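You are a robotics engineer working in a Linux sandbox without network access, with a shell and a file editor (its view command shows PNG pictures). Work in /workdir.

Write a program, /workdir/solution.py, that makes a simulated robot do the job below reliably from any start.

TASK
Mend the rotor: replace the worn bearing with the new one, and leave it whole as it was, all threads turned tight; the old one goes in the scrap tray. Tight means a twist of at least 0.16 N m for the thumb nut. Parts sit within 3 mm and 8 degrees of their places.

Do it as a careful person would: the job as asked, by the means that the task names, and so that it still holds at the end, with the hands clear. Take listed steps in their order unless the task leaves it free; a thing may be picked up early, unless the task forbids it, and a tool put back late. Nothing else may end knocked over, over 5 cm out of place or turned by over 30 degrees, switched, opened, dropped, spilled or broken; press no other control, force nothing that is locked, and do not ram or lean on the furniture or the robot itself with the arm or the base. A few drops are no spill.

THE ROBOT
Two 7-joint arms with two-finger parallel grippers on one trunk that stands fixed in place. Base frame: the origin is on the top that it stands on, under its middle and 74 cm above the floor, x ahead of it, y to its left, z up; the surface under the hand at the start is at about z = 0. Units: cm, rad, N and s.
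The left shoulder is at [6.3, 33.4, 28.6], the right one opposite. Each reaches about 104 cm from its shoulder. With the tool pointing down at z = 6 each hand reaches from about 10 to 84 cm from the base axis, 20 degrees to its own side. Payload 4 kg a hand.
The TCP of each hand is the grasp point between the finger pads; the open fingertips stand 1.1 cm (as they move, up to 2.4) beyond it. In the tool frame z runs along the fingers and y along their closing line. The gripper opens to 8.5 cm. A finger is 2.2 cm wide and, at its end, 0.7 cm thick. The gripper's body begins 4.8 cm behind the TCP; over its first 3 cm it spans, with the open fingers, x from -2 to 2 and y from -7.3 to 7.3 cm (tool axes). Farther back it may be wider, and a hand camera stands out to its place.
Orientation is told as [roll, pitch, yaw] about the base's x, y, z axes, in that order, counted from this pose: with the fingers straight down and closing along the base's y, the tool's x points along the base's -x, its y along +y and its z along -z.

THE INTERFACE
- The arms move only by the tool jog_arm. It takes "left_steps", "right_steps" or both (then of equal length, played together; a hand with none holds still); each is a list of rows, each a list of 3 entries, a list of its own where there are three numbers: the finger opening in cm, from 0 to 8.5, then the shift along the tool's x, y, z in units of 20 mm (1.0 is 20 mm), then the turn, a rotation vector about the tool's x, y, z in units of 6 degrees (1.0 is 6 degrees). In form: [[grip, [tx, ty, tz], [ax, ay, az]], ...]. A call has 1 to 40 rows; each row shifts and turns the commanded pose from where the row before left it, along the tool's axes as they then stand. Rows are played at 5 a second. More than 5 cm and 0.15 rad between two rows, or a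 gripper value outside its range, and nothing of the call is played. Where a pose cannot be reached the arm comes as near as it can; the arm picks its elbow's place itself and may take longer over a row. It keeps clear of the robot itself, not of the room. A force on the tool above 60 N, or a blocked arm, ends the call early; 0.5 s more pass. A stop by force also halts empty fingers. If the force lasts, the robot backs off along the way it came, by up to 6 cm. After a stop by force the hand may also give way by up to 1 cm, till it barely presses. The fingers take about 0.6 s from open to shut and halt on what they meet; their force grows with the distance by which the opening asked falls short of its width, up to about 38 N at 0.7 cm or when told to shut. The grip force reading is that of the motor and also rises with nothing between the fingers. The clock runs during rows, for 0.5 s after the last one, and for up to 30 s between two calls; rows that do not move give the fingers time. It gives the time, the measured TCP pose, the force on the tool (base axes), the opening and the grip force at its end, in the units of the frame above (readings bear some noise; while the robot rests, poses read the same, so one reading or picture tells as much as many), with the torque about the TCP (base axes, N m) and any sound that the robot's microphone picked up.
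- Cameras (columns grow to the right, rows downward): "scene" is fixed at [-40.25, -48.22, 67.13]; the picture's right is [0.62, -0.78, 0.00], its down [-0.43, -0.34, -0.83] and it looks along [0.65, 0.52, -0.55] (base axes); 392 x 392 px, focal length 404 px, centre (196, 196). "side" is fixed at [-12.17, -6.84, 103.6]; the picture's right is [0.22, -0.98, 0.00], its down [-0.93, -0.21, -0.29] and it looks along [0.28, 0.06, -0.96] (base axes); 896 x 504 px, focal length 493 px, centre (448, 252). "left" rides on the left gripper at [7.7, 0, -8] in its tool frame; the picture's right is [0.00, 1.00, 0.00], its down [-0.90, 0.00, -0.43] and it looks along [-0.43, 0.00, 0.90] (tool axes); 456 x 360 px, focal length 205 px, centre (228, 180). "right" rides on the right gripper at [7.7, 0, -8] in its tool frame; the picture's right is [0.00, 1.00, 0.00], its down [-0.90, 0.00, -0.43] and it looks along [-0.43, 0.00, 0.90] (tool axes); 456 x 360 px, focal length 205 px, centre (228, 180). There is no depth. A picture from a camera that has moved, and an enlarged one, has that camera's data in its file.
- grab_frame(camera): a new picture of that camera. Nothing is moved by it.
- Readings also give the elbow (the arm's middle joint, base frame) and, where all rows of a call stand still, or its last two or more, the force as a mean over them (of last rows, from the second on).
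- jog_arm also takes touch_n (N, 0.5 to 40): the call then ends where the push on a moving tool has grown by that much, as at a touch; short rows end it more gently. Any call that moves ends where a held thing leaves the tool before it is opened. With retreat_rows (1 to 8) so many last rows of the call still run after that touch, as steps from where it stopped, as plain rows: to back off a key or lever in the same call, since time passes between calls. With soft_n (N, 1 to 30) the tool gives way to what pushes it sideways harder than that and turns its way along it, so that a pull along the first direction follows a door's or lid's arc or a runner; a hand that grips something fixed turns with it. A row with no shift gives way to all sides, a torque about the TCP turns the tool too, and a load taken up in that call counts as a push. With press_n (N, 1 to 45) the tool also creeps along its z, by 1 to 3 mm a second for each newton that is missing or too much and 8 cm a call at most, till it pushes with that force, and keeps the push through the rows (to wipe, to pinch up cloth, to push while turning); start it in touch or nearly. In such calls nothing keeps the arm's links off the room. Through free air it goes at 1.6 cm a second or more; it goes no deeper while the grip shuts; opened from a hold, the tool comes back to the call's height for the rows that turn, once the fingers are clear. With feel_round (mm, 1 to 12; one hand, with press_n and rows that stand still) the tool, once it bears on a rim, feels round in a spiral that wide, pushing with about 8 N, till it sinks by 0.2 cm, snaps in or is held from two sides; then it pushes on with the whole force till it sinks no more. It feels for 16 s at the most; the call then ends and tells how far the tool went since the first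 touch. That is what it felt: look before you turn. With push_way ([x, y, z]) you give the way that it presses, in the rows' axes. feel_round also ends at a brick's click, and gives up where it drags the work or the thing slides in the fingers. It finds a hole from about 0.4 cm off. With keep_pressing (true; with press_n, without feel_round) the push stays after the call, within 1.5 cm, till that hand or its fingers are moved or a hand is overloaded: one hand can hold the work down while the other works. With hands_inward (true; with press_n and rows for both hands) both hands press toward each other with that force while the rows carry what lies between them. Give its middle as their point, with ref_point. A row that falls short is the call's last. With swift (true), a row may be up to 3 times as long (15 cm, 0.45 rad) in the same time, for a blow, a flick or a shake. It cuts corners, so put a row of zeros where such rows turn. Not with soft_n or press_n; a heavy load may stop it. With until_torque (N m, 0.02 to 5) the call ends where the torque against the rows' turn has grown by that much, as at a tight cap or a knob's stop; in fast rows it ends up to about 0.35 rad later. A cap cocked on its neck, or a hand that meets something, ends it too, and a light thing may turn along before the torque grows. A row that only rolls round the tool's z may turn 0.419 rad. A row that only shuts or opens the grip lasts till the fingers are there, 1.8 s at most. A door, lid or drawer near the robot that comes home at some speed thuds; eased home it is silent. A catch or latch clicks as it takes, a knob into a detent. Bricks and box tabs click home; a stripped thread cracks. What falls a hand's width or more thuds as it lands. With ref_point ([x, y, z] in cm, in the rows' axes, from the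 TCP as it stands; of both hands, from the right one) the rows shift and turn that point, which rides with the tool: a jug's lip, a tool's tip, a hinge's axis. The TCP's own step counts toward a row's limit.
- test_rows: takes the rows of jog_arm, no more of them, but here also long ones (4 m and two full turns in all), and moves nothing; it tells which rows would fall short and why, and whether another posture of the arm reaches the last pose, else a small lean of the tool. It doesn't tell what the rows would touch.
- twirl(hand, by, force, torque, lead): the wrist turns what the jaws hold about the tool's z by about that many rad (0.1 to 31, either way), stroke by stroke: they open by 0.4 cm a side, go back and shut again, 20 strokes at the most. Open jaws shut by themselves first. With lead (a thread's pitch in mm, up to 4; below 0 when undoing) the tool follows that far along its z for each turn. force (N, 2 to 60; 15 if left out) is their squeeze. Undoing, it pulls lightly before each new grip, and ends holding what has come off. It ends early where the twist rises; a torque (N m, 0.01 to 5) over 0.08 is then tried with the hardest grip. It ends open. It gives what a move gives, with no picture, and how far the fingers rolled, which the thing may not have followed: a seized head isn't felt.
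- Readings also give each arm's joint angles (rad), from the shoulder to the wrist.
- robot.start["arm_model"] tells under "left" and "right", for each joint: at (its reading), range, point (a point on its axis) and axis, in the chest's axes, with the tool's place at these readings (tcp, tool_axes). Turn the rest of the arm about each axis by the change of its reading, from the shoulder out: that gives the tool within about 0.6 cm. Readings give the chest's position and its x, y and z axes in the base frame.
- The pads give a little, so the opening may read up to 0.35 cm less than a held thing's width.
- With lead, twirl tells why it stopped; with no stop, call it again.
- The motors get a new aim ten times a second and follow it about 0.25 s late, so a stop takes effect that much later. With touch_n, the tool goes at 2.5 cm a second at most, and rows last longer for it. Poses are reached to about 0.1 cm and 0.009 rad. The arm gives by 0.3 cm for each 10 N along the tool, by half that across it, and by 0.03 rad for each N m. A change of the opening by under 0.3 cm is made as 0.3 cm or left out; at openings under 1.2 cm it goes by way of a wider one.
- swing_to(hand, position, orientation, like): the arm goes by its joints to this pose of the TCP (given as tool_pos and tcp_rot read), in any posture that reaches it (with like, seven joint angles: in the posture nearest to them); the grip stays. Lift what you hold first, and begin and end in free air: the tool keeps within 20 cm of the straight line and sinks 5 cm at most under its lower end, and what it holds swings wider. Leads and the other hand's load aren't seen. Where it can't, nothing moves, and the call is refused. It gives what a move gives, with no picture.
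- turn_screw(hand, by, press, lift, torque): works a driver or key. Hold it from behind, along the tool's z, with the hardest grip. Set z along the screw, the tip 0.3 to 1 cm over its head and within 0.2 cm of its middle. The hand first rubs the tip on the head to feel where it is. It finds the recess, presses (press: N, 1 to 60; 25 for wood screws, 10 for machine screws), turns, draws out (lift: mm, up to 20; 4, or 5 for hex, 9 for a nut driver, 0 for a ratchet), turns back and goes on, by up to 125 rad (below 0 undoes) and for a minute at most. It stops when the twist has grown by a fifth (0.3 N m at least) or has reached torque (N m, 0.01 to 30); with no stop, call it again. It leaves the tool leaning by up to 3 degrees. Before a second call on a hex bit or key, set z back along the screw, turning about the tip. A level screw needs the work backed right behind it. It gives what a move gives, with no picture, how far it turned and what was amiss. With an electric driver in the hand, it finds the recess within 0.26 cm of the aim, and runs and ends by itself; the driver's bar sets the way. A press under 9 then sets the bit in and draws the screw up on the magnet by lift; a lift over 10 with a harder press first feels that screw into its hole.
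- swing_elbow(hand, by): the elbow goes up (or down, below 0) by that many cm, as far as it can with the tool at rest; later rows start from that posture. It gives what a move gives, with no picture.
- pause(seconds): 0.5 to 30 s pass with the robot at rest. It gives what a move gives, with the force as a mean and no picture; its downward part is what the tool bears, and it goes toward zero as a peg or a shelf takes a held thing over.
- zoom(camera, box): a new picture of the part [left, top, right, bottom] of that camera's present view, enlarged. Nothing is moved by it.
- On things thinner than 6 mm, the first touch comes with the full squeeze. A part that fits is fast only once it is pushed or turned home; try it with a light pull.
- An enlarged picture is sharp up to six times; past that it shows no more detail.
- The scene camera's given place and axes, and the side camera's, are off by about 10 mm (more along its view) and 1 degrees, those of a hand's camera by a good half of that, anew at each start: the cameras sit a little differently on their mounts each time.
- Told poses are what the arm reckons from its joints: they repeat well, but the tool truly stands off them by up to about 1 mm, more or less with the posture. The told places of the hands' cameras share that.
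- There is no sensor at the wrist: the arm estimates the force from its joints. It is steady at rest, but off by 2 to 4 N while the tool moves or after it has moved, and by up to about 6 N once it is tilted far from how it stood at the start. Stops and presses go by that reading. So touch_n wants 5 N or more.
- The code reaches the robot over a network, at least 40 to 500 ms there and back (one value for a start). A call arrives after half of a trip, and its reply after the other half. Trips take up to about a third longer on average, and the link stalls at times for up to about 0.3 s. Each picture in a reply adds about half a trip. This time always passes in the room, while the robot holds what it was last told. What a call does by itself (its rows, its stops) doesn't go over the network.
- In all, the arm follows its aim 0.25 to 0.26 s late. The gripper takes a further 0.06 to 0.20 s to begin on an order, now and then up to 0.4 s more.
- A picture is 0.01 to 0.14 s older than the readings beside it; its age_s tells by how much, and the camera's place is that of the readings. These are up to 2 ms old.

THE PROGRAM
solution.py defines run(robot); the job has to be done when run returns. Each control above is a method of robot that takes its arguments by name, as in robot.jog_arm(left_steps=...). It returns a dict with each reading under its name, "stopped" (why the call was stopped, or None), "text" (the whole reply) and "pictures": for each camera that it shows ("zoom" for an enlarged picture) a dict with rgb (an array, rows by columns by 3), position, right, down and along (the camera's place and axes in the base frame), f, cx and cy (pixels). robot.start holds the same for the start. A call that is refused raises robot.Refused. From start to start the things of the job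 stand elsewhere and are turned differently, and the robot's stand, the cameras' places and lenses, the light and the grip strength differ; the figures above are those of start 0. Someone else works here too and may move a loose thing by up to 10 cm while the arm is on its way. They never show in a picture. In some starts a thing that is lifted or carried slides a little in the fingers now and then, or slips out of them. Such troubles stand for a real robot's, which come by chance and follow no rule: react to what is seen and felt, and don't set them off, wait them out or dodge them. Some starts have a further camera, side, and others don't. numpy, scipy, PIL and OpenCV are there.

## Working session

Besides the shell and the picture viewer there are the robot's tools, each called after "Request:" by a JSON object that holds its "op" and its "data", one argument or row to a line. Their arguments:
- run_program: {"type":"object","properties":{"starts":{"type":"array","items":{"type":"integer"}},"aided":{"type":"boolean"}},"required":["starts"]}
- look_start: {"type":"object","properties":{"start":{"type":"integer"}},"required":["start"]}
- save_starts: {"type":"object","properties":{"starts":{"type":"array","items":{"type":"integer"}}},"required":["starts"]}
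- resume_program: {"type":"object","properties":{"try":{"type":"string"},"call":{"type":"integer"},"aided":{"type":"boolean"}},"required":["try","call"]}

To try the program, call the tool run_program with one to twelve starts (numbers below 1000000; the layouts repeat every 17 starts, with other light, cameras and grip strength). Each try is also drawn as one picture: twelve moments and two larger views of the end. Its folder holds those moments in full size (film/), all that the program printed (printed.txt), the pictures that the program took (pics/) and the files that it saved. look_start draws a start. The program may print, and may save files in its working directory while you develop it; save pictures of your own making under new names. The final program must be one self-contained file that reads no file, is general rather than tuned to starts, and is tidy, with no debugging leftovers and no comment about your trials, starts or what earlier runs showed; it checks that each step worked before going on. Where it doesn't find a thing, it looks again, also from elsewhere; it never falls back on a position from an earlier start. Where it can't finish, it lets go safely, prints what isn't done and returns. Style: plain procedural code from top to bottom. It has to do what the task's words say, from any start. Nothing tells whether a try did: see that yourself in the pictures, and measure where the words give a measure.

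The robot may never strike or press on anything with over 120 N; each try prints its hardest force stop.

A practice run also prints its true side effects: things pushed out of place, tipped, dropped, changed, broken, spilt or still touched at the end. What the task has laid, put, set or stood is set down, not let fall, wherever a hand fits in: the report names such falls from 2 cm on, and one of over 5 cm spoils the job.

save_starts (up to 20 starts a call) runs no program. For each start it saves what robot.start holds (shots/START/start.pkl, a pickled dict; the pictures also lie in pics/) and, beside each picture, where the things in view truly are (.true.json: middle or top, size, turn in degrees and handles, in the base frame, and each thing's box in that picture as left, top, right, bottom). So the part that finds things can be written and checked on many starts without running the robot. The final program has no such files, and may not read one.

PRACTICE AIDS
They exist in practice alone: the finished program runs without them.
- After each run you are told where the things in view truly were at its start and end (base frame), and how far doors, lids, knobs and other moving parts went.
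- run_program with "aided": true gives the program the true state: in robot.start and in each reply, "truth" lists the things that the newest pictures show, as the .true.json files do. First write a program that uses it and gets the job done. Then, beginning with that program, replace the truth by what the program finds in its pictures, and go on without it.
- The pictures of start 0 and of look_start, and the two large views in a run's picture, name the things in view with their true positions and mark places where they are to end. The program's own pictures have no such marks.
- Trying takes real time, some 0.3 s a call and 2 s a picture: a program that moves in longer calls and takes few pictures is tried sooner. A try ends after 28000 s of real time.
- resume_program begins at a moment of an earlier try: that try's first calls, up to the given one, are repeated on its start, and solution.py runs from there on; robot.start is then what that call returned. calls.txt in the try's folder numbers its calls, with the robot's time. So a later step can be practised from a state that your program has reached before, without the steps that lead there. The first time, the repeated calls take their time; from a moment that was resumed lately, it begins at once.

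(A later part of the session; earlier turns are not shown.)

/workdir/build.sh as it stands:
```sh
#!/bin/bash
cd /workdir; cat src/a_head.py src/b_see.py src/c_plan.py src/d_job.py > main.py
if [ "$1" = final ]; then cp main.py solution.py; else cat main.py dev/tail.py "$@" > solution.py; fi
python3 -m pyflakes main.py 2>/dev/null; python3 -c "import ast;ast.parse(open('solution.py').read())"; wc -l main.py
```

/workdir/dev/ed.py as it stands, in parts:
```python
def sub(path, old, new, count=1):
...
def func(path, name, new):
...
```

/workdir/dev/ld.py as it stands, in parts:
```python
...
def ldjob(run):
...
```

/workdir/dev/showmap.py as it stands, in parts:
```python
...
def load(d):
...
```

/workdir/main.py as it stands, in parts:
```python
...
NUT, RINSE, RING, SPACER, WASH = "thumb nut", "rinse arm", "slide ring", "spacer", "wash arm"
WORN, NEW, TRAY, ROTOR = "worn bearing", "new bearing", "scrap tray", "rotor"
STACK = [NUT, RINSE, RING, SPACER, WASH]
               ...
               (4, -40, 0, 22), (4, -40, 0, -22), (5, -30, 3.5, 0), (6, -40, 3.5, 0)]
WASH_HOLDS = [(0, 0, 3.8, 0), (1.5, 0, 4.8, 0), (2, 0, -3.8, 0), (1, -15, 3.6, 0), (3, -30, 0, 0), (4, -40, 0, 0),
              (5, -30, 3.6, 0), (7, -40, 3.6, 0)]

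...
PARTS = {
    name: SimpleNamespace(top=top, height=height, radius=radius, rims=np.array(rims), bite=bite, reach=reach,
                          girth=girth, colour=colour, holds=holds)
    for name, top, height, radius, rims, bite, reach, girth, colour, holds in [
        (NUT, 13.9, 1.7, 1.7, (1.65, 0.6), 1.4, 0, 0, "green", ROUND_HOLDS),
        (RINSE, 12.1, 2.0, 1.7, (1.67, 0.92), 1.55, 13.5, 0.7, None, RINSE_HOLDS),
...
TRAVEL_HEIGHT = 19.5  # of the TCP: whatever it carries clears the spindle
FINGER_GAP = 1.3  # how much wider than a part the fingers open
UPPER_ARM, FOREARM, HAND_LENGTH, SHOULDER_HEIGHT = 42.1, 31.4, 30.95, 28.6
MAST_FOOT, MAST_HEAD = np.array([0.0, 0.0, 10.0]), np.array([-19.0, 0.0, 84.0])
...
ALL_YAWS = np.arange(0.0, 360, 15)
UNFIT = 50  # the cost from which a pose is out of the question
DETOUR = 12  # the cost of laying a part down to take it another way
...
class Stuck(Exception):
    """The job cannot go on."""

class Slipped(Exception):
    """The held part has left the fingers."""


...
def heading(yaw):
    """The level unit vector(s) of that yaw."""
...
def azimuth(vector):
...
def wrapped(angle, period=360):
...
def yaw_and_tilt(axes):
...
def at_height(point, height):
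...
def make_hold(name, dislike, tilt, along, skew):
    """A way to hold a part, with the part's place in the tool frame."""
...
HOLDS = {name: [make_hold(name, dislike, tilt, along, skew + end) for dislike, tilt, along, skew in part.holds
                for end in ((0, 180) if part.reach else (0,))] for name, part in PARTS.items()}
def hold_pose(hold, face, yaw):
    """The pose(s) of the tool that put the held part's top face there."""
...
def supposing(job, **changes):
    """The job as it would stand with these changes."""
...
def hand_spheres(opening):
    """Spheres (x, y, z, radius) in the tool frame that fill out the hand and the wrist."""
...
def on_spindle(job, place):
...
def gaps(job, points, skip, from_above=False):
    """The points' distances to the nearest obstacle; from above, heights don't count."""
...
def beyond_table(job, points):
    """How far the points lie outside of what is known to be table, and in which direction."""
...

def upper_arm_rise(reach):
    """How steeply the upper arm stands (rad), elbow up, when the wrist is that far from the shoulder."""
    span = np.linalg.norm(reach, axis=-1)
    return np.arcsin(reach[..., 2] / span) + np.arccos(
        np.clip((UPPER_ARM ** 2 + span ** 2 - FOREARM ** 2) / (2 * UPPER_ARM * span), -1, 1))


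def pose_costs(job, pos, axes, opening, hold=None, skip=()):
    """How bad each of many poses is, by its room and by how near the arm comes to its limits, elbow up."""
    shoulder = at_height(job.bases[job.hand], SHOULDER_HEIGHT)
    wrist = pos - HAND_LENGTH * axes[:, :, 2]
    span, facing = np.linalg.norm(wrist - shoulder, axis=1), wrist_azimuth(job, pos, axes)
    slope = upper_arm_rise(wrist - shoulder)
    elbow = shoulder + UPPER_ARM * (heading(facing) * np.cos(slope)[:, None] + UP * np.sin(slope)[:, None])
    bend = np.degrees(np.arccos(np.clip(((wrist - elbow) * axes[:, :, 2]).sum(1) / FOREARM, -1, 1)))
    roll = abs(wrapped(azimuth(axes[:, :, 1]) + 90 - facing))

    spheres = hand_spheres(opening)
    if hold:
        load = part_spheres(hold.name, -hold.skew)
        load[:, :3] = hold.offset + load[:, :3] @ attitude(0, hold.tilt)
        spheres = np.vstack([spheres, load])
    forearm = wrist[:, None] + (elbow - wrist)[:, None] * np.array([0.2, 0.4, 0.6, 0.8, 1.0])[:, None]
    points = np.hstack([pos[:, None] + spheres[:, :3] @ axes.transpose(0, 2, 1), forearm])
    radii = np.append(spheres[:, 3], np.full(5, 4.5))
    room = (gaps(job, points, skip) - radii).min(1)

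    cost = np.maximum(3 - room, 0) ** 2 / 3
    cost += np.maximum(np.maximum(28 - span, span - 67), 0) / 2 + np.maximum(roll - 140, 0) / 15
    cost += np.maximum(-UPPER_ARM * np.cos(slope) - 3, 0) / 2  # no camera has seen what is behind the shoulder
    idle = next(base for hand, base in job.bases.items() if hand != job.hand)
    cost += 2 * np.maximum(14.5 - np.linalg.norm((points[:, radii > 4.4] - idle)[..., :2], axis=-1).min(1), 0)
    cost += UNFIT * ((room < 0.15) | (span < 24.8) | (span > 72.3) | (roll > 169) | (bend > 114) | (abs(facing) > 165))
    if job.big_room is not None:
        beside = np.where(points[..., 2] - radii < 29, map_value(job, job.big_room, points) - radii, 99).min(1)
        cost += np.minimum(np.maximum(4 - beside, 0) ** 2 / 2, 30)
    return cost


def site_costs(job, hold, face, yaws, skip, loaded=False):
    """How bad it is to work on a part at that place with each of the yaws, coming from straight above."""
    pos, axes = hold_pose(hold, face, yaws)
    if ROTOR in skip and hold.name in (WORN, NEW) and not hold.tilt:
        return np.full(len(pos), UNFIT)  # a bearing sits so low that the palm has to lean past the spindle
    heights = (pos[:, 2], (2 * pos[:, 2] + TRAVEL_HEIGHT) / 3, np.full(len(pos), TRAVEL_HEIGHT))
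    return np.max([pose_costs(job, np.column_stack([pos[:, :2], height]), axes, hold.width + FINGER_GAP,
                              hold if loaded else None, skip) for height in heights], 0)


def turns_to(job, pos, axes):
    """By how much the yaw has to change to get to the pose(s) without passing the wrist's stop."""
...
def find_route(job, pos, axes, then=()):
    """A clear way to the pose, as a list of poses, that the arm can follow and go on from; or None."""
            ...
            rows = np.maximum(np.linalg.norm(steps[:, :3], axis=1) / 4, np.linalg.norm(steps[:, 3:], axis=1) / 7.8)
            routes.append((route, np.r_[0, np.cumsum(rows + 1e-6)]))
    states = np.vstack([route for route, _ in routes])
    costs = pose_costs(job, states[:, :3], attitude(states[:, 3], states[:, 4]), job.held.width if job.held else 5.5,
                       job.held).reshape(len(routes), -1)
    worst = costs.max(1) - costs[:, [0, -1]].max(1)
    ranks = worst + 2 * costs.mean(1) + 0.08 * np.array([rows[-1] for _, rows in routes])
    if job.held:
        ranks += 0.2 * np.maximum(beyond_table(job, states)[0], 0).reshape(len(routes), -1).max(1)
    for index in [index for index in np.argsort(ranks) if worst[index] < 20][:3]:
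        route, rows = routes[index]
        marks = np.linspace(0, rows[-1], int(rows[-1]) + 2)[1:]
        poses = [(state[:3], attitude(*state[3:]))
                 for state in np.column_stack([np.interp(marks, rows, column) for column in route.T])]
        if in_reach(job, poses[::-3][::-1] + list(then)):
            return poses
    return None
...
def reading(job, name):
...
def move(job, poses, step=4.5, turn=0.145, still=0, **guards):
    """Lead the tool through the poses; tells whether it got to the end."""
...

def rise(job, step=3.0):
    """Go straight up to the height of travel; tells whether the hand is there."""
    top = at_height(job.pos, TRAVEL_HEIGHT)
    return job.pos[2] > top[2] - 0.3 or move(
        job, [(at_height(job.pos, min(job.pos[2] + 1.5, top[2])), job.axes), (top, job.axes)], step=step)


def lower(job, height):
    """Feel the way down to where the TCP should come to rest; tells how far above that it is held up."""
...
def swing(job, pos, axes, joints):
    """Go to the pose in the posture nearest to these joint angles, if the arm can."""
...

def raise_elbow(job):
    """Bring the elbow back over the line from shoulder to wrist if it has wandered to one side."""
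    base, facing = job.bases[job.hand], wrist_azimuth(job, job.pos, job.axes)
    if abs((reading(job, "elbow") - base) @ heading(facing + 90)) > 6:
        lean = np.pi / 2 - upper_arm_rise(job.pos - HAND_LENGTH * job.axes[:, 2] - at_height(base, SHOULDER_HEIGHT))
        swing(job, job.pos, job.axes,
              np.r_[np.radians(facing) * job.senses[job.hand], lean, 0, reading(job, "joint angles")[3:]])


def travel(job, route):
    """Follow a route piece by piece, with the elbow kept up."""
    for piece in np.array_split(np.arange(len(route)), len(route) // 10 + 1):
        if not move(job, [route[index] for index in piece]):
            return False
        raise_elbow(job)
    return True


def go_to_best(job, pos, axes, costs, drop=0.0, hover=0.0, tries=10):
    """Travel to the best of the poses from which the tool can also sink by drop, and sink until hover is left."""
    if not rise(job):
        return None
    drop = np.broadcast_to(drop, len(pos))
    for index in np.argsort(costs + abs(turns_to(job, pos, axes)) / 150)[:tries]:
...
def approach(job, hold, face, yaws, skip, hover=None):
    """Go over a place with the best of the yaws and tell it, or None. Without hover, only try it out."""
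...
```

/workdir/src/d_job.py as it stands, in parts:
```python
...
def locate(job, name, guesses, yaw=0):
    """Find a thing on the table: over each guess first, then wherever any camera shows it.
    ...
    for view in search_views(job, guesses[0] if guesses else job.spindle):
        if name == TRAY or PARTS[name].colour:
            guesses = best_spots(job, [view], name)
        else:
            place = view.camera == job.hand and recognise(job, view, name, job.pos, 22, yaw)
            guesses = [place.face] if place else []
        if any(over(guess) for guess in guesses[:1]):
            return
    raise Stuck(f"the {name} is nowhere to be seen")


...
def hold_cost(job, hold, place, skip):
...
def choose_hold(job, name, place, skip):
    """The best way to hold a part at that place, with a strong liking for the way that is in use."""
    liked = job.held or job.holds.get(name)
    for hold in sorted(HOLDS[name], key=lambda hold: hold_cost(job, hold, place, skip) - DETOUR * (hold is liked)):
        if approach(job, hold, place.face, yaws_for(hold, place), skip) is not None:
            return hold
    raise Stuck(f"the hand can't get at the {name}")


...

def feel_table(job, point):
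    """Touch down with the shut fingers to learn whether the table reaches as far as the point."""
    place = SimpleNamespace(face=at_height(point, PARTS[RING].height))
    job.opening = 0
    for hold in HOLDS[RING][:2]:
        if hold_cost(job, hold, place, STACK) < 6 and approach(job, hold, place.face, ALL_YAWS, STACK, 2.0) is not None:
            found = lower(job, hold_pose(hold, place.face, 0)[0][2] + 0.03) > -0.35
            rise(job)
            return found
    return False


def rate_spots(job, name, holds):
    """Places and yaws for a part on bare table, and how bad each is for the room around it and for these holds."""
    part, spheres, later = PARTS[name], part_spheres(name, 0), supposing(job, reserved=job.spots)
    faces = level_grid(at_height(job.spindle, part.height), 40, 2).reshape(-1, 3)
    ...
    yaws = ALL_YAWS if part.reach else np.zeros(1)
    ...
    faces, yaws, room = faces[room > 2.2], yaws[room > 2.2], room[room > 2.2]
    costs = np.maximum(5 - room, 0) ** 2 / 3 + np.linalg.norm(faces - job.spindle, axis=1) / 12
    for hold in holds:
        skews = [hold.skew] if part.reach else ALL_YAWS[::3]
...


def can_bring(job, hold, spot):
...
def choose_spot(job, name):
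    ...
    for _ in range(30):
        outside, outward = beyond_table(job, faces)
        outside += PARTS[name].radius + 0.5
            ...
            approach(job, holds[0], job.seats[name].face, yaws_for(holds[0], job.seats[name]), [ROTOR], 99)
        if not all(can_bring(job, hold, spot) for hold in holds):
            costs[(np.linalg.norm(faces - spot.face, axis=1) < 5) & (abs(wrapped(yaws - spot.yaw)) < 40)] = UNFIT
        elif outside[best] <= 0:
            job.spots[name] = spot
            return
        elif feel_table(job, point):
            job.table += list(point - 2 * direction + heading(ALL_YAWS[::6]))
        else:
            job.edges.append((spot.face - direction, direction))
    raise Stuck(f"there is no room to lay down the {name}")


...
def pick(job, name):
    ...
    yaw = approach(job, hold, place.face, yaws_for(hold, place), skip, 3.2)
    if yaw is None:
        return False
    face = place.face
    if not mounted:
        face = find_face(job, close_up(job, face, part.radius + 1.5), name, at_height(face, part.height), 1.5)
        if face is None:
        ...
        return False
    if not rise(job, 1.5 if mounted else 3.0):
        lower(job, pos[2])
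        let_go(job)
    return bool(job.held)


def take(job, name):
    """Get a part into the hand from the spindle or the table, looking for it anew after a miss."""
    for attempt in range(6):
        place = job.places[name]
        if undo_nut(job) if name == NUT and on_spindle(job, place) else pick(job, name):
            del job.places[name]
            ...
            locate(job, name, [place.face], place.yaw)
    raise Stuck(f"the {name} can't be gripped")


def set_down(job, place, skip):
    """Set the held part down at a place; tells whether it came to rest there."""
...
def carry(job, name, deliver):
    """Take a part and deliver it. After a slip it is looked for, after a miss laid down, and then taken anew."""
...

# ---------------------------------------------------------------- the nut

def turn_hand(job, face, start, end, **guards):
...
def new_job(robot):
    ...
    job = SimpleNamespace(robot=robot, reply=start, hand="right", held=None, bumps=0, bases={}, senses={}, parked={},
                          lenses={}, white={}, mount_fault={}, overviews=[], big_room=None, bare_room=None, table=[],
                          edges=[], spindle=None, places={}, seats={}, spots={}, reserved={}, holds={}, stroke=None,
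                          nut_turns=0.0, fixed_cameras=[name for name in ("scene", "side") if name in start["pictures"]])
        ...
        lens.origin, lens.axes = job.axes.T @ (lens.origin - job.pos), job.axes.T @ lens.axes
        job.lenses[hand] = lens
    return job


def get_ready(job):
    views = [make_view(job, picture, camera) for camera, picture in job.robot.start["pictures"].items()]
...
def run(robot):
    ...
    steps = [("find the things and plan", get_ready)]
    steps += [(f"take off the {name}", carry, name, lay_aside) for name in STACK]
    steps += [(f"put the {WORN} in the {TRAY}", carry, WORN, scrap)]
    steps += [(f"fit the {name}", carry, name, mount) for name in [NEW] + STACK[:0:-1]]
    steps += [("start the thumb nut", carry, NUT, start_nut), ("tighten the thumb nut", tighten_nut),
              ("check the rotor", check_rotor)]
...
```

```bash
cd /workdir; ls dev; head -c 1500 runs/015_start20/calls.txt; python3 - <<'E'
import pickle,numpy as np
st=pickle.load(open('/workdir/shots/3/start.pkl','rb'))
np.set_printoptions(precision=3,suppress=True)
for h in ('left','right'):
    m=st['arm_model'][h]
    for k,v in m.items(): print(h,k,np.array(v).tolist())
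E
```

```text
__pycache__
ds008.py
ed.py
ld.py
lg.sh
lib0.py
mk.sh
mkds.py
mock.py
ov.py
probe008.py
show.py
showmap.py
src_013
src_014
stop_plan.py
t1.py
t2.py
t3.py
tail.py
1 1.3 s jog_arm
2 6.9 s jog_arm
3 9.0 s swing_to
4 10.3 s jog_arm
5 10.6 s test_rows
6 12.3 s jog_arm
7 14.1 s jog_arm
8 15.0 s jog_arm
9 15.2 s grab_frame
10 15.5 s zoom
11 16.3 s test_rows
12 18.2 s jog_arm
13 20.1 s jog_arm
14 21.1 s jog_arm
15 21.3 s grab_frame
16 21.7 s zoom
17 22.2 s test_rows
18 24.6 s jog_arm
19 27.0 s jog_arm
20 27.9 s jog_arm
21 28.1 s grab_frame
22 28.5 s zoom
23 29.2 s test_rows
24 31.3 s jog_arm
25 33.2 s jog_arm
26 34.1 s jog_arm
27 34.4 s zoom
28 35.9 s jog_arm
29 36.1 s test_rows
30 38.3 s jog_arm
31 40.7 s swing_to
32 43.6 s jog_arm
33 46.1 s swing_to
34 47.2 s jog_arm
35 47.4 s zoom
36 48.8 s jog_arm
37 49.0 s test_rows
38 50.7 s jog_arm
39 51.7 s jog_arm
40 52.0 s zoom
41 53.5 s jog_arm
42 53.8 s test_rows
43 55.9 s jog_arm
44 58.0 s jog_arm
45 60.1 s swing_to
46 63.0 s jog_arm
47 65.5 s swing_to
48 66.4 s jog_arm
49 66.7 s grab_frame
50 67.2 s test_rows
51 69.5 s jog_arm
52 71.9 s jog_arm
53 72.8 s jog_arm
54 73.1 s grab_frame
55 73.7 s test_rows
56 74.0 s test_rows
57 74.3 s test_rows
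58 74.6 s test_rows
59 74.9 s test_rows
60 75.3 s test_rows
61 75.5 s test_rows
62 75.9 s test_rows
63 76.1 s test_rows
64 76.4 s test_rows
65 76.6 s test_rows
66 76.9 s test_rows
67 77.1 s test_rows
68 77.4 s test_rows
69 77.7 s test_rows
70 77.9 s test_rows
71 78.7 s test_rows
72 80.8 s jog_arm
73 82.8 s jog_arm
74 83.7 s jog_arm
75 84.0 s test_rows
76 84.8 s test_rows
77 87.4 s jog_arm
78 89.5 s swing_to
79 92.3 s jog_arm
80 93.9 s swing_to
81 94.9 s jog_left at [0.588, 0.76323, -0.1419, 0.65834, 0.09931, 1.72351, 2.46545]
left range [[-3.05433, 3.05433], [-2.19911, 2.19911], [-3.05433, 3.05433], [0.03491, 2.53073], [-3.05433, 3.05433], [-2.04204, 2.04204], [-3.05433, 3.05433]]
left point [[6.0, 33.0, -12.83], [6.3, 33.45, 0.0], [18.75, 25.91, 15.2], [30.45, 17.35, 30.47], [46.12, 3.98, 33.72], [54.27, -2.58, 35.34], [54.28, -2.6, 18.59]]
left axis [[0.0, 0.0, -1.0], [0.5547, 0.8321, 0.0], [0.5752, -0.3835, 0.7226], [0.6342, 0.767, -0.0978], [0.7711, -0.6181, 0.1529], [0.6254, 0.7803, 0.0002], [0.0007, -0.0003, -1.0]]
left slides [False, False, False, False, False, False, False]
left tcp [54.29, -2.6, 4.39]
left tool_axes [[-1.0, -0.0004, -0.0007], [-0.0004, 1.0, -0.0003], [0.0007, -0.0003, -1.0]]
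right at [0.04922, 0.1199, 0.61715, 1.54828, -0.06981, 1.49557, -2.57192]
right range [[-3.05433, 3.05433], [-2.19911, 2.19911], [-3.05433, 3.05433], [0.03491, 2.53073], [-3.05433, 3.05433], [-2.04204, 2.04204], [-3.05433, 3.05433]]
right point [[6.0, -33.0, -12.83], [6.03, -33.54, 0.0], [8.57, -34.05, 20.89], [11.43, -33.39, 41.73], [29.27, -44.06, 40.12], [38.17, -49.75, 39.33], [38.18, -49.73, 22.58]]
right axis [[0.0, 0.0, 1.0], [-0.0493, 0.9988, 0.0], [-0.1195, -0.0059, -0.9928], [0.5337, 0.8428, -0.0692], [-0.8397, 0.5379, 0.0751], [0.5394, 0.842, 0.0003], [-0.0002, -0.0002, 1.0]]
right slides [False, False, False, False, False, False, False]
right tcp [38.19, -49.72, 8.38]
right tool_axes [[-1.0, 0.0001, -0.0002], [0.0001, 1.0, 0.0002], [0.0002, 0.0002, -1.0]]
```

```bash
cd /workdir; cat > /tmp/t.py <<'E'
exec(open('/workdir/dev/ld.py').read())
job=ldjob('015_start20')
def room(job,hold,face,yaw):
    pos,axes=hold_pose(hold,face,yaw); sp=hand_spheres(hold.width+FINGER_GAP); out=[]
    for z in np.linspace(pos[2],19.5,6):
        pts=at_height(pos,z)+sp[:,:3]@axes.T
        r=gaps(job,pts,[ROTOR])-sp[:,3]; out.append((r.min(),sp[r.argmin()]))
    return min(out,key=lambda o:o[0])
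seat=job.seats[WASH]
for t,a in [(0,3.8),(0,4.8),(-15,3.6),(-15,4.2),(-20,3.6),(-22,3.4),(-25,3.4),(-30,3.6),(-30,0),(-40,0),(15,-3.6),(10,-3.7),(0,-3.8)]:
    for end in (0,180):
        h=make_hold(WASH,0,t,a,end)
        print(t,a,end,room(job,h,seat.face,seat.yaw+end),site_costs(job,h,seat.face,np.array([seat.yaw+end]),[ROTOR]))
for n in (RINSE,):
    for h in HOLDS[n]: print(h.tilt,h.along,h.skew,room(job,h,job.seats[n].face,job.seats[n].yaw+h.skew),hold_cost(job,h,job.seats[n],[ROTOR]))
for n in (NUT,RING,SPACER,WORN):
    for h in HOLDS[n]:
        print(n,h.tilt,' '.join(f'{y:.0f}:{c:.1f}/{room(job,h,job.seats[n].face,y)[0]:.1f}' for y,c in zip(ALL_YAWS,site_costs(job,h,job.seats[n].face,ALL_YAWS,[ROTOR])) if c<50))
E
python3 /tmp/t.py; grep -h "wash" runs/014_start3/log.txt | cut -c1-220 | head -40
```

```text
0 3.8 0 (np.float64(-1.2914105240106575), array([  6. ,   2.6, -16. ,   2.1])) [63.26]
0 3.8 180 (np.float64(-2.784116726109797), array([ 0. , -4.3, -4.8,  2. ])) [72.59]
0 4.8 0 (np.float64(-1.1297154437747348), array([  6. ,   2.6, -16. ,   2.1])) [61.56]
0 4.8 180 (np.float64(-2.453037664155624), array([ 0. , -4.3, -4.8,  2. ])) [71.03]
-15 3.6 0 (np.float64(0.4591693602001068), array([  6. ,   2.6, -16. ,   2.1])) [2.7]
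-15 3.6 180 (np.float64(-2.278179732791311), array([ 0. , -4.3, -4.8,  2. ])) [69.58]
-15 4.2 0 (np.float64(0.8496501429521053), array([  6. ,   2.6, -16. ,   2.1])) [1.54]
-15 4.2 180 (np.float64(-1.9633897525254573), array([ 0. , -4.3, -4.8,  2. ])) [68.09]
-20 3.6 0 (np.float64(1.5510501089085564), array([  6. ,   2.6, -16. ,   2.1])) [0.7]
-20 3.6 180 (np.float64(-2.0136560315757155), array([ 0. , -4.3, -4.8,  2. ])) [67.85]
-22 3.4 0 (np.float64(1.8098471159455998), array([ 8.3,  0. , -9.3,  1.9])) [0.47]
-22 3.4 180 (np.float64(-2.013781125053373), array([ 0. , -4.3, -4.8,  2. ])) [67.63]
-25 3.4 0 (np.float64(2.0136060815935584), array([ 8.3,  0. , -9.3,  1.9])) [0.32]
-25 3.4 180 (np.float64(-1.8455415954722518), array([ 0. , -4.3, -4.8,  2. ])) [66.44]
-30 3.6 0 (np.float64(2.3907825941311915), array([0.55, 2.65, 1.57, 0.6 ])) [0.79]
-30 3.6 180 (np.float64(-1.4231568921776043), array([ 0. , -4.3, -4.8,  2. ])) [63.76]
-30 0 0 (np.float64(-0.5970156158698048), array([ 0.  ,  5.05, -4.8 ,  2.  ])) [54.31]
-30 0 180 (np.float64(-3.6545712384646794), array([ 0.  , -5.05, -4.8 ,  2.  ])) [75.45]
-40 0 0 (np.float64(-0.1782972999082938), array([0.55, 3.4 , 1.27, 0.6 ])) [53.37]
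-40 0 180 (np.float64(-3.5049484664180377), array([ 0.  , -5.05, -4.8 ,  2.  ])) [72.95]
15 -3.6 0 (np.float64(-2.278179732791311), array([ 0. ,  4.3, -4.8,  2. ])) [69.16]
15 -3.6 180 (np.float64(1.6885432426036324), array([ 0. , -4.3, -4.8,  2. ])) [1.12]
10 -3.7 0 (np.float64(-2.4678539593767894), array([ 0. ,  4.3, -4.8,  2. ])) [70.37]
10 -3.7 180 (np.float64(1.3239209271441652), array([ 0. , -4.3, -4.8,  2. ])) [3.78]
0 -3.8 0 (np.float64(-2.784116726109797), array([ 0. ,  4.3, -4.8,  2. ])) [72.44]
0 -3.8 180 (np.float64(0.5122903098372653), array([ 0. , -4.3, -4.8,  2. ])) [9.18]
0 0 0 (np.float64(-2.466445202977158), array([ 0.  ,  4.35, -4.8 ,  2.  ])) 70.56569625930078
0 0 180 (np.float64(-2.466445202977158), array([ 0.  , -4.35, -4.8 ,  2.  ])) 70.56569625930078
0 0 22 (np.float64(-1.5312814691968137), array([ 0.  ,  4.35, -4.8 ,  2.  ])) 68.9491924579456
0 0 202 (np.float64(-1.9906524080269707), array([  6. ,  -2.6, -16. ,   2.1])) 70.40722569283191
0 0 -22 (np.float64(-2.323711910868612), array([ 0.  ,  4.35, -4.8 ,  2.  ])) 71.5523247102249
0 0 158 (np.float64(-2.323711910868612), array([ 0.  , -4.35, -4.8 ,  2.  ])) 71.5523247102249
-30 0 0 (np.float64(-2.344136674698026), array([ 0.  ,  4.35, -4.8 ,  2.  ])) 66.18008864419797
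-30 0 180 (np.float64(-0.9307743546870926), array([ 0.  , -4.35, -4.8 ,  2.  ])) 58.83422507281935
-30 0 22 (np.float64(-3.477070747890939), array([ 0.  ,  4.35, -4.8 ,  2.  ])) 77.4621100534211
-30 0 202 (np.float64(0.6230770115840724), array([ 0.55, -2.7 ,  1.55,  0.6 ])) 4.883254297620035
-30 0 -22 (np.float64(-0.43933354472556374), array([ 0.  ,  4.35, -4.8 ,  2.  ])) 56.9430050772915
-30 0 158 (np.float64(-2.728893860145634), array([ 0.  , -4.35, -4.8 ,  2.  ])) 73.2056532732118
-40 0 22 (np.float64(-3.7411597848158564), array([ 0.  ,  4.35, -4.8 ,  2.  ])) 76.36582625999266
-40 0 202 (np.float64(0.6365683380529769), array([ 0.55, -2.7 ,  1.55,  0.6 ])) 5.86193640689789
-40 0 -22 (np.float64(0.040656862694717244), array([ 0.  ,  3.55, -2.35,  1.6 ])) 56.91923726810529
-40 0 158 (np.float64(-2.4877686110680095), array([ 0.  , -4.35, -4.8 ,  2.  ])) 71.26414355852648
-30 3.5 0 (np.float64(0.40960129371939935), array([ 0.  ,  3.35, -4.8 ,  2.  ])) 7.236721819166736
-30 3.5 180 (np.float64(2.2846590800832556), array([ 8.3,  0. , -9.3,  1.9])) 7.07613899337225
-40 3.5 0 (np.float64(0.9199196168632144), array([ 0.  ,  2.55, -2.12,  1.6 ])) 64.5869433775388
-40 3.5 180 (np.float64(2.501676839854269), array([ 0.55, -1.7 ,  1.78,  0.6 ])) 59.115962610225935
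thumb nut 0 
thumb nut -30 180:1.9/0.6 195:1.7/0.7 210:2.3/0.4 270:2.4/0.3 285:1.9/0.6 300:1.8/0.7
thumb nut -40 180:1.9/0.6 195:1.3/1.0 210:0.7/1.6 225:0.2/2.2 240:0.1/2.4 255:0.1/2.4 270:0.6/1.7 285:1.2/1.1 300:1.8/0.7 315:2.5/0.3
slide ring 0 
slide ring -30 180:2.3/0.4 195:1.8/0.7 210:2.4/0.3 270:2.5/0.3 285:1.9/0.6 300:2.2/0.4
slide ring -40 180:2.3/0.4 195:1.5/0.8 210:0.7/1.5 225:0.2/2.3 240:0.2/2.3 255:0.2/2.3 270:0.6/1.7 285:1.4/1.0 300:2.2/0.5
spacer 0 
spacer -30 180:1.5/0.9 195:1.7/0.7 210:2.3/0.4 270:2.4/0.3 285:1.8/0.7 300:1.5/0.9
spacer -40 165:3.7/0.3 180:1.5/0.9 195:1.1/1.2 210:0.6/1.6 225:0.2/2.2 240:0.1/2.4 255:0.1/2.4 270:0.5/1.8 285:1.0/1.3 300:1.4/0.9 315:2.1/0.5
worn bearing 0 
worn bearing -30 180:2.5/0.3 195:1.8/0.7 210:2.4/0.3 270:2.5/0.3 285:1.9/0.6 300:2.3/0.4
worn bearing -40 180:2.4/0.3 195:1.6/0.8 210:1.9/1.5 225:1.4/2.3 240:0.4/2.3 255:0.2/2.3 270:0.6/1.7 285:1.4/0.9 300:2.3/0.4
  48.3 #40     arm_yaw([<view left>,<view left>,<view left>], wash arm, [ 10.49 -24.9    7.3 ]) -> -45.00 TRUE [10.5, -24.9, 6.0] yaw -45.0 tilt 0
  48.3 #40     end survey -> None S=[ 10.49 -24.9    0.  ] TRUE [10.5, -24.9, 13.1] yaw -45.0 tilt 0 fault=[ 0.24  0.11 -1.03  0.24  1.14  0.87] rinse -19.5 TRUE [10.5, -24.9, 11.3] yaw -20.0 tilt 0 wash -45.0 TRUE [10.5
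  66.0 #54       approach(<hold wash arm t-30 a3.8 s0>, [ 10.49 -24.9    7.3 ], [-45.], [rotor]) -> -45.00 q=[ 1.47  0.41  0.13  1.56 -0.05  1.17 -2.16]
  66.0 #54     choose_hold(wash arm, <place [ 10.49 -24.9    7.3 ] -45.0>, [rotor]) -> <hold wash arm t-30 a3.8 s0> 
  74.7 #73       approach(<hold wash arm t-30 a3.8 s0>, [ 10.49 -24.9    7.3 ], [-45.], [rotor], 99) -> -45.00 q=[ 1.75  0.5  -0.05  1.74  0.72  0.74 -1.51]
  74.7 #73       approach(<hold wash arm t-30 a3.8 s0>, [ 8.49 15.1   2.6 ], [15.], [wash arm]) -> None q=[ 1.75  0.5  -0.05  1.74  0.72  0.74 -1.51]
  77.2 #76       approach(<hold wash arm t-30 a3.8 s0>, [ 10.49 -24.9    7.3 ], [-45.], [rotor], 99) -> -45.00 q=[ 1.74  0.5  -0.07  1.73  0.71  0.75 -1.49]
  77.2 #77       approach(<hold wash arm t-30 a3.8 s0>, [ 2.49 13.1   2.6 ], [345.], [wash arm]) -> 345.00 q=[ 1.74  0.5  -0.07  1.73  0.71  0.75 -1.49]
  77.2 #77     choose_spot(wash arm) -> None <place [ 2.49 13.1   2.6 ] 345.0>
 512.0 #331  carry(wash arm, lay_aside)
 512.0 #331    take(wash arm)
 512.0 #332        approach(<hold wash arm t-30 a3.8 s0>, [ 10.49 -24.9    7.3 ], [-45.], [rotor]) -> -45.00 q=[ 1.32  0.61 -0.05  1.64 -2.14 -0.63  1.55]
 512.0 #332      choose_hold(wash arm, <place [ 10.49 -24.9    7.3 ] -45.0>, [rotor]) -> <hold wash arm t-30 a3.8 s0> 
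 515.7 #335      approach(<hold wash arm t-30 a3.8 s0>, [ 10.49 -24.9    7.3 ], [-45.], [rotor], 3.20) -> -45.00 q=[ 1.68  0.65 -0.15  1.82 -2.13 -0.64  1.3 ]
 515.7 #336      arm_yaw([<view left>], wash arm, [ 10.49 -24.9    7.3 ], -45.00, 12) -> -45.00 TRUE [10.5, -24.9, 6.0] yaw -45.0 tilt 0
 520.2 #339      grip(<hold wash arm t-30 a3.8 s0>) -> True p=[  7.36 -21.73   7.75] F=[-1.   0.6 -1.6] M=[ 0.05 -0.14 -0.15] w=3.32 g=33.7 TRUE [10.5, -24.9, 6.0] yaw -45.0 tilt 0
 527.5 #344      approach(<hold wash arm t-30 a3.8 s0>, [ 2.49 13.1   2.6 ], [345.], [wash arm], 3.30) -> 345.00 q=[ 2.27  0.61 -0.4   2.42 -2.27 -0.79 -0.06]
 532.2 #347      let_go() -> None Mz=-0.23 wash arm: TRUE [2.5, 13.0, 1.3] yaw -16.0 tilt 0
 597.3 #393  carry(wash arm, mount)
 597.3 #393    take(wash arm)
 597.3 #394        approach(<hold wash arm t-30 a3.8 s0>, [ 2.36 13.06  2.72], [-14.93], [wash arm]) -> -14.93 q=[ 1.14  0.46 -0.23  1.96 -1.14  0.24  1.57]
 597.3 #394      choose_hold(wash arm, <place [ 2.36 13.06  2.72] -14.9>, [wash arm]) -> <hold wash arm t-30 a3.8 s0> 
 607.0 #399      approach(<hold wash arm t-30 a3.8 s0>, [ 2.36 13.06  2.72], [-14.93], [wash arm], 3.20) -> -14.93 q=[ 2.55  0.57 -0.02  2.42 -2.46 -0.65  0.18]
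 607.0 #400      find_face(<view left>, wash arm, [ 2.36 13.06  2.6 ], 1.50) -> [ 2.34 12.97  2.6 ] TRUE [2.5, 13.0, 1.3] yaw -16.0 tilt 0
 607.0 #401      arm_yaw([<view left>], wash arm, [ 2.34 12.97  2.6 ], -14.93, 12) -> -15.43 TRUE [2.5, 13.0, 1.3] yaw -16.0 tilt 0
 612.0 #404      grip(<hold wash arm t-30 a3.8 s0>) -> True p=[-2.06 14.2   3.01] F=[-1.1  0.3 -2. ] M=[-0.01 -0.3  -0.16] w=3.32 g=33.7 TRUE [2.5, 13.0, 1.3] yaw -15.0 tilt 0
 614.0 #406        approach(<hold wash arm t-30 a3.8 s0>, [ 10.49 -24.9    7.3 ], [-45.], [rotor]) -> -45.00 q=[ 2.41  0.16 -0.17  2.27 -2.7  -1.12  0.55]
 614.0 #406      choose_hold(wash arm, <place [ 10.49 -24.9    7.3 ] -45.0>, [rotor]) -> <hold wash arm t-30 a3.8 s0> 
 620.2 #410        approach(<hold wash arm t-30 a3.8 s0>, [ 10.49 -24.9    7.3 ], [-45.], [rotor], 99) -> -45.00 q=[ 1.85  0.49  0.1   1.74 -2.54 -0.7   1.73]
 620.2 #411        find_face(<view left>, wash arm, [ 10.65 -24.77  18.98], 1.00) -> None TRUE [10.6, -24.8, 16.7] yaw -45.0 tilt 18
 626.1 #415      approach(<hold wash arm t-30 a3.8 s0>, [ 2.49 13.1   2.6 ], [345.], [wash arm], 3.30) -> 345.00 q=[ 2.55  0.57 -0.02  2.42 -2.45 -0.64  0.18]
 631.1 #418      let_go() -> None Mz=-0.14 wash arm: TRUE [2.6, 12.9, 1.3] yaw -15.0 tilt 0
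 633.0 #419    take(wash arm)
 633.0 #420        approach(<hold wash arm t-30 a3.8 s0>, [ 2.29 12.94  2.62], [-15.19], [wash arm]) -> -15.19 q=[ 2.42  0.16 -0.17  2.27 -2.7  -1.13  0.55]
 633.0 #420      choose_hold(wash arm, <place [ 2.29 12.94  2.62] -15.2>, [wash arm]) -> <hold wash arm t-30 a3.8 s0> 
 635.4 #423      approach(<hold wash arm t-30 a3.8 s0>, [ 2.29 12.94  2.62], [-15.19], [wash arm], 3.20) -> -15.19 q=[ 2.53  0.57 -0.05  2.42 -2.44 -0.65  0.15]
 635.4 #424      find_face(<view left>, wash arm, [ 2.29 12.94  2.6 ], 1.50) -> [ 2.43 12.83  2.6 ] TRUE [2.6, 12.9, 1.3] yaw -15.0 tilt 0
 635.4 #425      arm_yaw([<view left>], wash arm, [ 2.43 12.83  2.6 ], -15.19, 12) -> -15.19 TRUE [2.6, 12.9, 1.3] yaw -15.0 tilt 0
 640.1 #428      grip(<hold wash arm t-30 a3.8 s0>) -> True p=[-1.9  13.92  3.13] F=[ 0.   0.3 -1.4] M=[ 0.   -0.18 -0.23] w=3.28 g=33.2 TRUE [2.6, 12.7, 1.3] yaw -15.0 tilt 0
 642.1 #430        approach(<hold wash arm t-30 a3.8 s0>, [ 10.49 -24.9    7.3 ], [-45.], [rotor]) -> -45.00 q=[ 2.38  0.16 -0.19  2.27 -2.69 -1.13  0.55]
```

```bash
cd /workdir; cat > dev/ik.py <<'E'
exec(open('/workdir/dev/ld.py').read())
def model(n,hand):
    st=pickle.load(open(f'/workdir/shots/{n}/start.pkl','rb')); m={k:np.array(v) for k,v in st['arm_model'][hand].items()}
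    m['point']=m['point']+st['chest position']; m['tcp']=m['tcp']+st['chest position']; return m
def fk(m,q):
    R=np.eye(3); t=np.zeros(3); P=[];Z=[]
    for p,a,d in zip(m['point'],m['axis'],q-m['at']):
        p=R@p+t; a=R@a; P.append(p); Z.append(a)
        r=Rotation.from_rotvec(a/np.linalg.norm(a)*d).as_matrix(); R=r@R; t=r@(t-p)+p
    return R@m['tcp']+t, R@m['tool_axes'].T, np.array(P), np.array(Z)
def follow(m,q,poses,sub=4,lam=1e-3):
    out=[]
    for pos,axes in poses:
        for k in range(sub+2):
            p,A,P,Z=fk(m,q); e=np.r_[(pos-p)/100,Rotation.from_matrix(axes@A.T).as_rotvec()]/max(sub-k,1)
            J=np.vstack([np.cross(Z,(p-P)/100).T,Z.T]); q=q+J.T@np.linalg.solve(J@J.T+lam**2*np.eye(6),e)
        out.append((q,fk(m,q)[2]))
    return out
E
cat > /tmp/t.py <<'E'
exec(open('/workdir/dev/ik.py').read())
m=model(3,'left'); job=ldjob('015_start3')
q=np.array([0.87,0.64,-0.64,1.99,-0.9,-0.03,1.46]); p,A,P,Z=fk(m,q); print(p,yaw_and_tilt(A),P[3])
h=HOLDS[RING][2]; pos,axes=hold_pose(h,np.array([10.48,-24.92,10.1]),255)
o=follow(m,q,[(at_height(pos,z),axes) for z in np.linspace(p[2],19.5,4)]); q=o[-1][0]; print(q)
job.pos,job.axes=at_height(pos,19.5),axes; job.held=h; job.reply['left_joint angles']=q
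in_reach=lambda *a:True
face=np.array([18.48,15.08,0.8]); c=site_costs(job,h,face,ALL_YAWS,[RING],True); print(c)
pos,axes=hold_pose(h,face,ALL_YAWS); pos[:,2]=19.5
i=np.argsort(c+abs(turns_to(job,pos,axes))/150)[0]; print(ALL_YAWS[i])
r=find_route(job,pos[i],axes[i])
for (p,A),(q,P) in zip(r,follow(m,q,r)): print(p,np.round(yaw_and_tilt(A)),q,P[3],P[5],round(P[3][:2].sum()),round(P[5][:2].sum()))
E
python3 /tmp/t.py
```

```text
[ 10.63 -24.36  15.22] (np.float64(254.65127674766072), np.float64(-40.354484449320815)) [22.5  14.46 62.57]
[ 1.03  0.48 -0.39  1.95 -0.9   0.18  1.36]
[ 61.53  52.04  53.29   1.25   0.74   2.05  10.36  78.33  82.5   82.32  31.81  31.29  30.77  27.52   2.33   0.29  52.52  54.94  57.67  71.23 103.31  90.39  64.18  68.28]
225.0
[  9.03 -20.83  19.5 ] [255. -40.] [ 0.93  0.45 -0.54  2.06 -0.96  0.1   1.41] [17.16 19.07 66.7 ] [14.18 -1.6  43.2 ] 36 13
[  7.51 -17.45  19.5 ] [255. -40.] [ 0.79  0.43 -0.73  2.17 -1.    0.    1.45] [18.44 21.39 67.08] [12.66  1.78 43.2 ] 40 14
[  6.31 -13.94  19.5 ] [255. -40.] [ 0.63  0.42 -0.94  2.27 -0.98 -0.08  1.43] [19.94 23.75 67.21] [11.59  5.25 43.2 ] 44 17
[  6.6 -10.3  19.5] [249. -40.] [ 0.41  0.43 -1.09  2.34 -0.88 -0.02  1.48] [22.   27.01 67.06] [13.69  8.3  43.2 ] 49 22
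[ 7.36 -6.67 19.5 ] [244. -40.] [ 0.19  0.44 -1.2   2.38 -0.8   0.09  1.57] [23.24 30.57 66.91] [16.19 11.17 43.2 ] 54 27
[ 8.12 -3.04 19.5 ] [238. -40.] [-0.    0.45 -1.26  2.41 -0.72  0.22  1.66] [23.56 34.01 66.83] [18.61 13.87 43.2 ] 58 32
[ 8.88  0.59 19.5 ] [233. -40.] [-0.18  0.45 -1.3   2.43 -0.63  0.36  1.76] [23.27 37.11 66.76] [20.94 16.42 43.2 ] 60 37
[ 9.69  4.2  19.5 ] [227. -40.] [-0.33  0.46 -1.31  2.43 -0.52  0.51  1.84] [22.73 39.8  66.61] [23.19 18.82 43.2 ] 63 42
[11.72  7.29 19.5 ] [225. -40.] [-0.47  0.47 -1.3   2.41 -0.43  0.63  1.91] [22.06 42.28 66.38] [25.78 21.37 43.2 ] 64 47
[14.07 10.15 19.5 ] [225. -40.] [-0.6   0.48 -1.28  2.39 -0.35  0.73  1.97] [21.13 44.56 66.13] [28.14 24.23 43.2 ] 66 52
[16.54 12.92 19.5 ] [225. -40.] [-0.7   0.5  -1.24  2.35 -0.27  0.82  2.02] [20.53 46.49 65.72] [30.6 27.  43.2] 67 58
[19.05 15.65 19.5 ] [225. -40.] [-0.77  0.53 -1.2   2.29 -0.2   0.91  2.06] [20.27 48.19 65.17] [33.11 29.73 43.2 ] 68 63
```

```bash
cd /workdir; cp -r src dev/src_015; cat dev/ed.py; cat > /tmp/e.py <<'E'
import sys; sys.path.insert(0,'/workdir/dev')
from ed import *
sub(A,'''WASH_HOLDS = [(0, 0, 3.8, 0), (1.5, 0, 4.8, 0), (2, 0, -3.8, 0), (1, -15, 3.6, 0), (3, -30, 0, 0), (4, -40, 0, 0),
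              (5, -30, 3.6, 0), (7, -40, 3.6, 0)]''','''WASH_HOLDS = [(0, 0, 3.8, 0), (1.5, 0, 4.8, 0), (2, 0, -3.8, 0), (1, -18, 3.6, 0), (3, 15, -3.6, 0), (3, -30, 0, 0),
              (4, -40, 0, 0), (5, -25, 3.4, 0), (7, -40, 3.6, 0)]''')
sub(A,'''class Slipped(Exception):''','''class OutOfReach(Stuck):
    """A part can't be seen or can't be got at."""


class Slipped(Exception):''')
func(C,'beyond_table','''def beyond(corners, points):
    """How far the points lie outside of the corners' outline as seen from above, and in which direction."""
    sides = spatial.ConvexHull(np.array(corners)[:, :2]).equations
    over = points[..., :2] @ sides[:, :2].T + sides[:, 2]
    return over.max(-1), sides[over.argmax(-1), :2]
''')
sub(C,'beyond_table(job, states)','beyond(job.table, states)')
sub(D,'beyond_table(job, faces)','beyond(job.table, faces)')
sub(C,'''def upper_arm_rise(reach):
    """How steeply the upper arm stands (rad), elbow up, when the wrist is that far from the shoulder."""
    span = np.linalg.norm(reach, axis=-1)
    return np.arcsin(reach[..., 2] / span) + np.arccos(
        np.clip((UPPER_ARM ** 2 + span ** 2 - FOREARM ** 2) / (2 * UPPER_ARM * span), -1, 1))


''','')
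sub(C,'''    slope = upper_arm_rise(wrist - shoulder)
''','''    slope = np.arcsin((wrist - shoulder)[:, 2] / span) + np.arccos(
        np.clip((UPPER_ARM ** 2 + span ** 2 - FOREARM ** 2) / (2 * UPPER_ARM * span), -1, 1))
''')
sub(C,'''    cost += np.maximum(-UPPER_ARM * np.cos(slope) - 3, 0) / 2  # no camera has seen what is behind the shoulder
    idle = next(base for hand, base in job.bases.items() if hand != job.hand)
    cost += 2 * np.maximum(14.5 - np.linalg.norm((points[:, radii > 4.4] - idle)[..., :2], axis=-1).min(1), 0)
''','''    cost += np.maximum(25 - bend, 0) / 6  # a straight wrist may flip over
    arm, idle = points[:, radii > 4.4], next(base for hand, base in job.bases.items() if hand != job.hand)
    cost += 2 * np.maximum(14.5 - np.linalg.norm((arm - idle)[..., :2], axis=-1).min(1), 0)
    cost += np.clip(beyond(job.indoors + job.table, arm)[0].max(1) + 2, 0, 15) ** 2 / 8  # a wall may stand there
''')
func(C,'site_costs','''def site_costs(job, hold, face, yaws, skip, loaded=False):
    """How bad it is to work on a part at that place with each of the yaws, going straight down and up."""
    pos, axes = hold_pose(hold, face, yaws)
    if ROTOR in skip and hold.name in (WORN, NEW) and not hold.tilt:
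        return np.full(len(pos), UNFIT)  # a bearing sits so low that the palm has to lean past the spindle
    lifted = loaded or ROTOR not in skip
    stages = [(pos[:, 2], loaded), ((2 * pos[:, 2] + TRAVEL_HEIGHT) / 3, lifted), (0 * pos[:, 2] + TRAVEL_HEIGHT, lifted)]
    return np.max([pose_costs(job, np.column_stack([pos[:, :2], height]), axes, hold.width + FINGER_GAP,
                              hold if load else None, skip) for height, load in stages], 0)
''')
func(C,'rise','''def rise(job, step=3.0):
    """Go straight up to the height of travel; tells whether the hand is about there."""
    top = at_height(job.pos, TRAVEL_HEIGHT)
    if job.pos[2] < top[2] - 0.3:
        move(job, [(at_height(job.pos, min(job.pos[2] + 1.5, top[2])), job.axes), (top, job.axes)], step=step)
    return job.pos[2] > top[2] - 1.8
''')
func(C,'raise_elbow','''def arm_at(job, joints):
    """By the arm's model: a point on each joint and then the TCP; each joint's axis and then the tool's three."""
    model = job.robot.start["arm_model"][job.hand]
    points = np.vstack([model["point"], model["tcp"]]) + job.robot.start["chest position"]
    lines = np.vstack([model["axis"], model["tool_axes"]])
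    for index in range(6, -1, -1):
        turn = cv2.Rodrigues(lines[index] * (joints[index] - model["at"][index]))[0]
        points[index:] = points[index] + (points[index:] - points[index]) @ turn.T
        lines[index:] = lines[index:] @ turn.T
    return points, lines


def solve_joints(job, joints, pos, axes, free=True):
    """The joint angles at a pose close by, with the least change of the free joints, as the arm finds them."""
    for _ in range(3):
        points, lines = arm_at(job, joints)
        miss = np.r_[(pos - points[7]) / 100, Rotation.from_matrix(axes @ lines[7:]).as_rotvec()]
        rates = np.hstack([np.cross(lines[:7], points[7] - points[:7]) / 100, lines[:7]]).T * free
        joints = joints + rates.T @ np.linalg.solve(rates @ rates.T + 1e-4 * np.eye(6), miss)
    return joints


def elbow_stray(job, joints):
    """How far the elbow is to one side of the line from shoulder to wrist."""
    points = arm_at(job, joints)[0] - job.bases[job.hand]
    return abs(points[3] @ heading(azimuth(points[5]) + 90))


def raise_elbow(job):
    """Bring the elbow back up if it has strayed, by untwisting the upper arm."""
    joints = reading(job, "joint angles")
    if elbow_stray(job, joints) > 5:
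        for twist in np.linspace(joints[2], 0, 9):
            joints[2] = twist
            joints = solve_joints(job, joints, job.pos, job.axes, np.arange(7) != 2)
        swing(job, job.pos, job.axes, joints)
''')
func(C,'travel','''def travel(job, route):
    """Follow a route, with a halt to raise the elbow wherever it would stray too far."""
    while route:
        joints = reading(job, "joint angles")
        for count, pose in enumerate(route, 1):
            joints = solve_joints(job, joints, *pose)
            if count > 2 and elbow_stray(job, joints) > 8:
                break
        if not move(job, route[:count]):
            return False
        raise_elbow(job)
        route = route[count:]
    return True
''')
sub(D,'''    raise Stuck(f"the {name} is nowhere to be seen")''','''    raise OutOfReach(f"the {name} is nowhere to be seen")''')
sub(D,'''    raise Stuck(f"the hand can't get at the {name}")''','''    raise OutOfReach(f"the hand can't get at the {name}")''')
func(D,'feel_table','''def feel_table(job, point):
    """Touch down with the shut fingers; tells whether the table reaches the point, or None if the hand doesn't."""
    place = SimpleNamespace(face=at_height(point, PARTS[RING].height))
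    job.opening = 0
    for hold in HOLDS[RING][:2]:
        if hold_cost(job, hold, place, STACK) < 8 and approach(job, hold, place.face, ALL_YAWS, STACK, 2.0) is not None:
            found = lower(job, hold_pose(hold, place.face, 0)[0][2] + 0.03) > -0.35
            rise(job)
            return found
    return None
''')
sub(D,'''    costs = np.maximum(5 - room, 0) ** 2 / 3 + np.linalg.norm(faces - job.spindle, axis=1) / 12
''','''    elbow_room = gaps(supposing(job, places=job.seats), faces, [], from_above=True)
    costs = np.maximum(5 - room, 0) ** 2 / 3 + np.maximum(13 - elbow_room, 0) / 2
    costs += np.linalg.norm(faces - job.spindle, axis=1) / 12
''')
sub(D,'''        if not all(can_bring(job, hold, spot) for hold in holds):
            costs[(np.linalg.norm(faces - spot.face, axis=1) < 5) & (abs(wrapped(yaws - spot.yaw)) < 40)] = UNFIT
        elif outside[best] <= 0:
            job.spots[name] = spot
            return
        elif feel_table(job, point):
            job.table += list(point - 2 * direction + heading(ALL_YAWS[::6]))
        else:
            job.edges.append((spot.face - direction, direction))
''','''        reachable = all(can_bring(job, hold, spot) for hold in holds)
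        if reachable and outside[best] <= 0:
            job.spots[name] = spot
            return
        found = feel_table(job, point) if reachable else None
        if found is None:
            costs[(np.linalg.norm(faces - spot.face, axis=1) < 5) & (abs(wrapped(yaws - spot.yaw)) < 40)] = UNFIT
        elif found:
            job.table += list(point - 2 * direction + heading(ALL_YAWS[::6]))
        else:
            job.edges.append((spot.face - direction, direction))
''')
sub(D,'''    if yaw is None:
        return False
    face = place.face
''','''    if yaw is None:
        hold.dislike += DETOUR / 2 + 1
        return False
    face = place.face
''')
sub(D,'''    if not rise(job, 1.5 if mounted else 3.0):
        lower(job, pos[2])
''','''    if not rise(job, 1.5 if mounted else 3.0):
        hold.dislike += DETOUR / 2 + 1
        lower(job, pos[2])
''')
sub(D,'''    for attempt in range(6):
        place = job.places[name]
''','''    if name not in job.places:
        locate(job, name, [])
    for attempt in range(6):
        place = job.places[name]
''')
sub(D,'''    raise Stuck(f"the {name} can't be gripped")


def set_down''','''    raise OutOfReach(f"the {name} can't be gripped")


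def set_down''')
sub(D,'''# ---------------------------------------------------------------- the nut
''','''def fitted(job):
    """The parts that are on the spindle above the bearing, from the top down."""
    return [name for name in STACK if name in job.places and on_spindle(job, job.places[name])]


def carry_anyhow(job, name, deliver):
    """Carry a part. If it has got under the spray arms, take them off for as long as it takes to fetch it."""
    try:
        if deliver is not lay_aside or name in fitted(job):
            carry(job, name, deliver)
    except OutOfReach:
        others = fitted(job)
        if job.held or name in others or not others:
            raise
        for other in others + [name]:
            carry(job, other, lay_aside)
        if deliver is not lay_aside:
            for other in others[::-1]:
                carry(job, other, mount)
            carry(job, name, deliver)


# ---------------------------------------------------------------- the nut
''')
sub(D,'''carry, name, lay_aside) for''','''carry_anyhow, name, lay_aside) for''')
sub(D,'''carry, name, mount) for''','''carry_anyhow, name, mount) for''')
sub(D,'''carry, NUT, start_nut)''','''carry_anyhow, NUT, start_nut)''')
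sub(D,'''table=[],
                          edges=[],''','''table=[],
                          indoors=[], edges=[],''')
sub(D,'''        job.lenses[hand] = lens
''','''        job.lenses[hand] = lens
        for point in (job.bases[hand], reading(job, "elbow"), job.pos):
            job.indoors += list(point + 5 * heading(ALL_YAWS[::3]))
    job.indoors += [MAST_HEAD] + [np.array(start["pictures"][camera]["position"]) for camera in job.fixed_cameras]
''')
E
python3 /tmp/e.py; ./build.sh
```

```text
def sub(path, old, new, count=1):
    s=open(path).read()
    assert s.count(old)>=1, (path, old)
    assert count!=1 or s.count(old)==1, ('multi', old)
    open(path,'w').write(s.replace(old,new))
def func(path, name, new):
    s=open(path).read()
    i=s.index(f'def {name}('); j=s.find('\n\n\n',i)
    if j<0: j=len(s)-1
    open(path,'w').write(s[:i]+new.strip('\n')+s[j:])
A,B,C,D=[f'/workdir/src/{n}.py' for n in ('a_head','b_see','c_plan','d_job')]
T='/workdir/dev/tail.py'
1410 main.py
```

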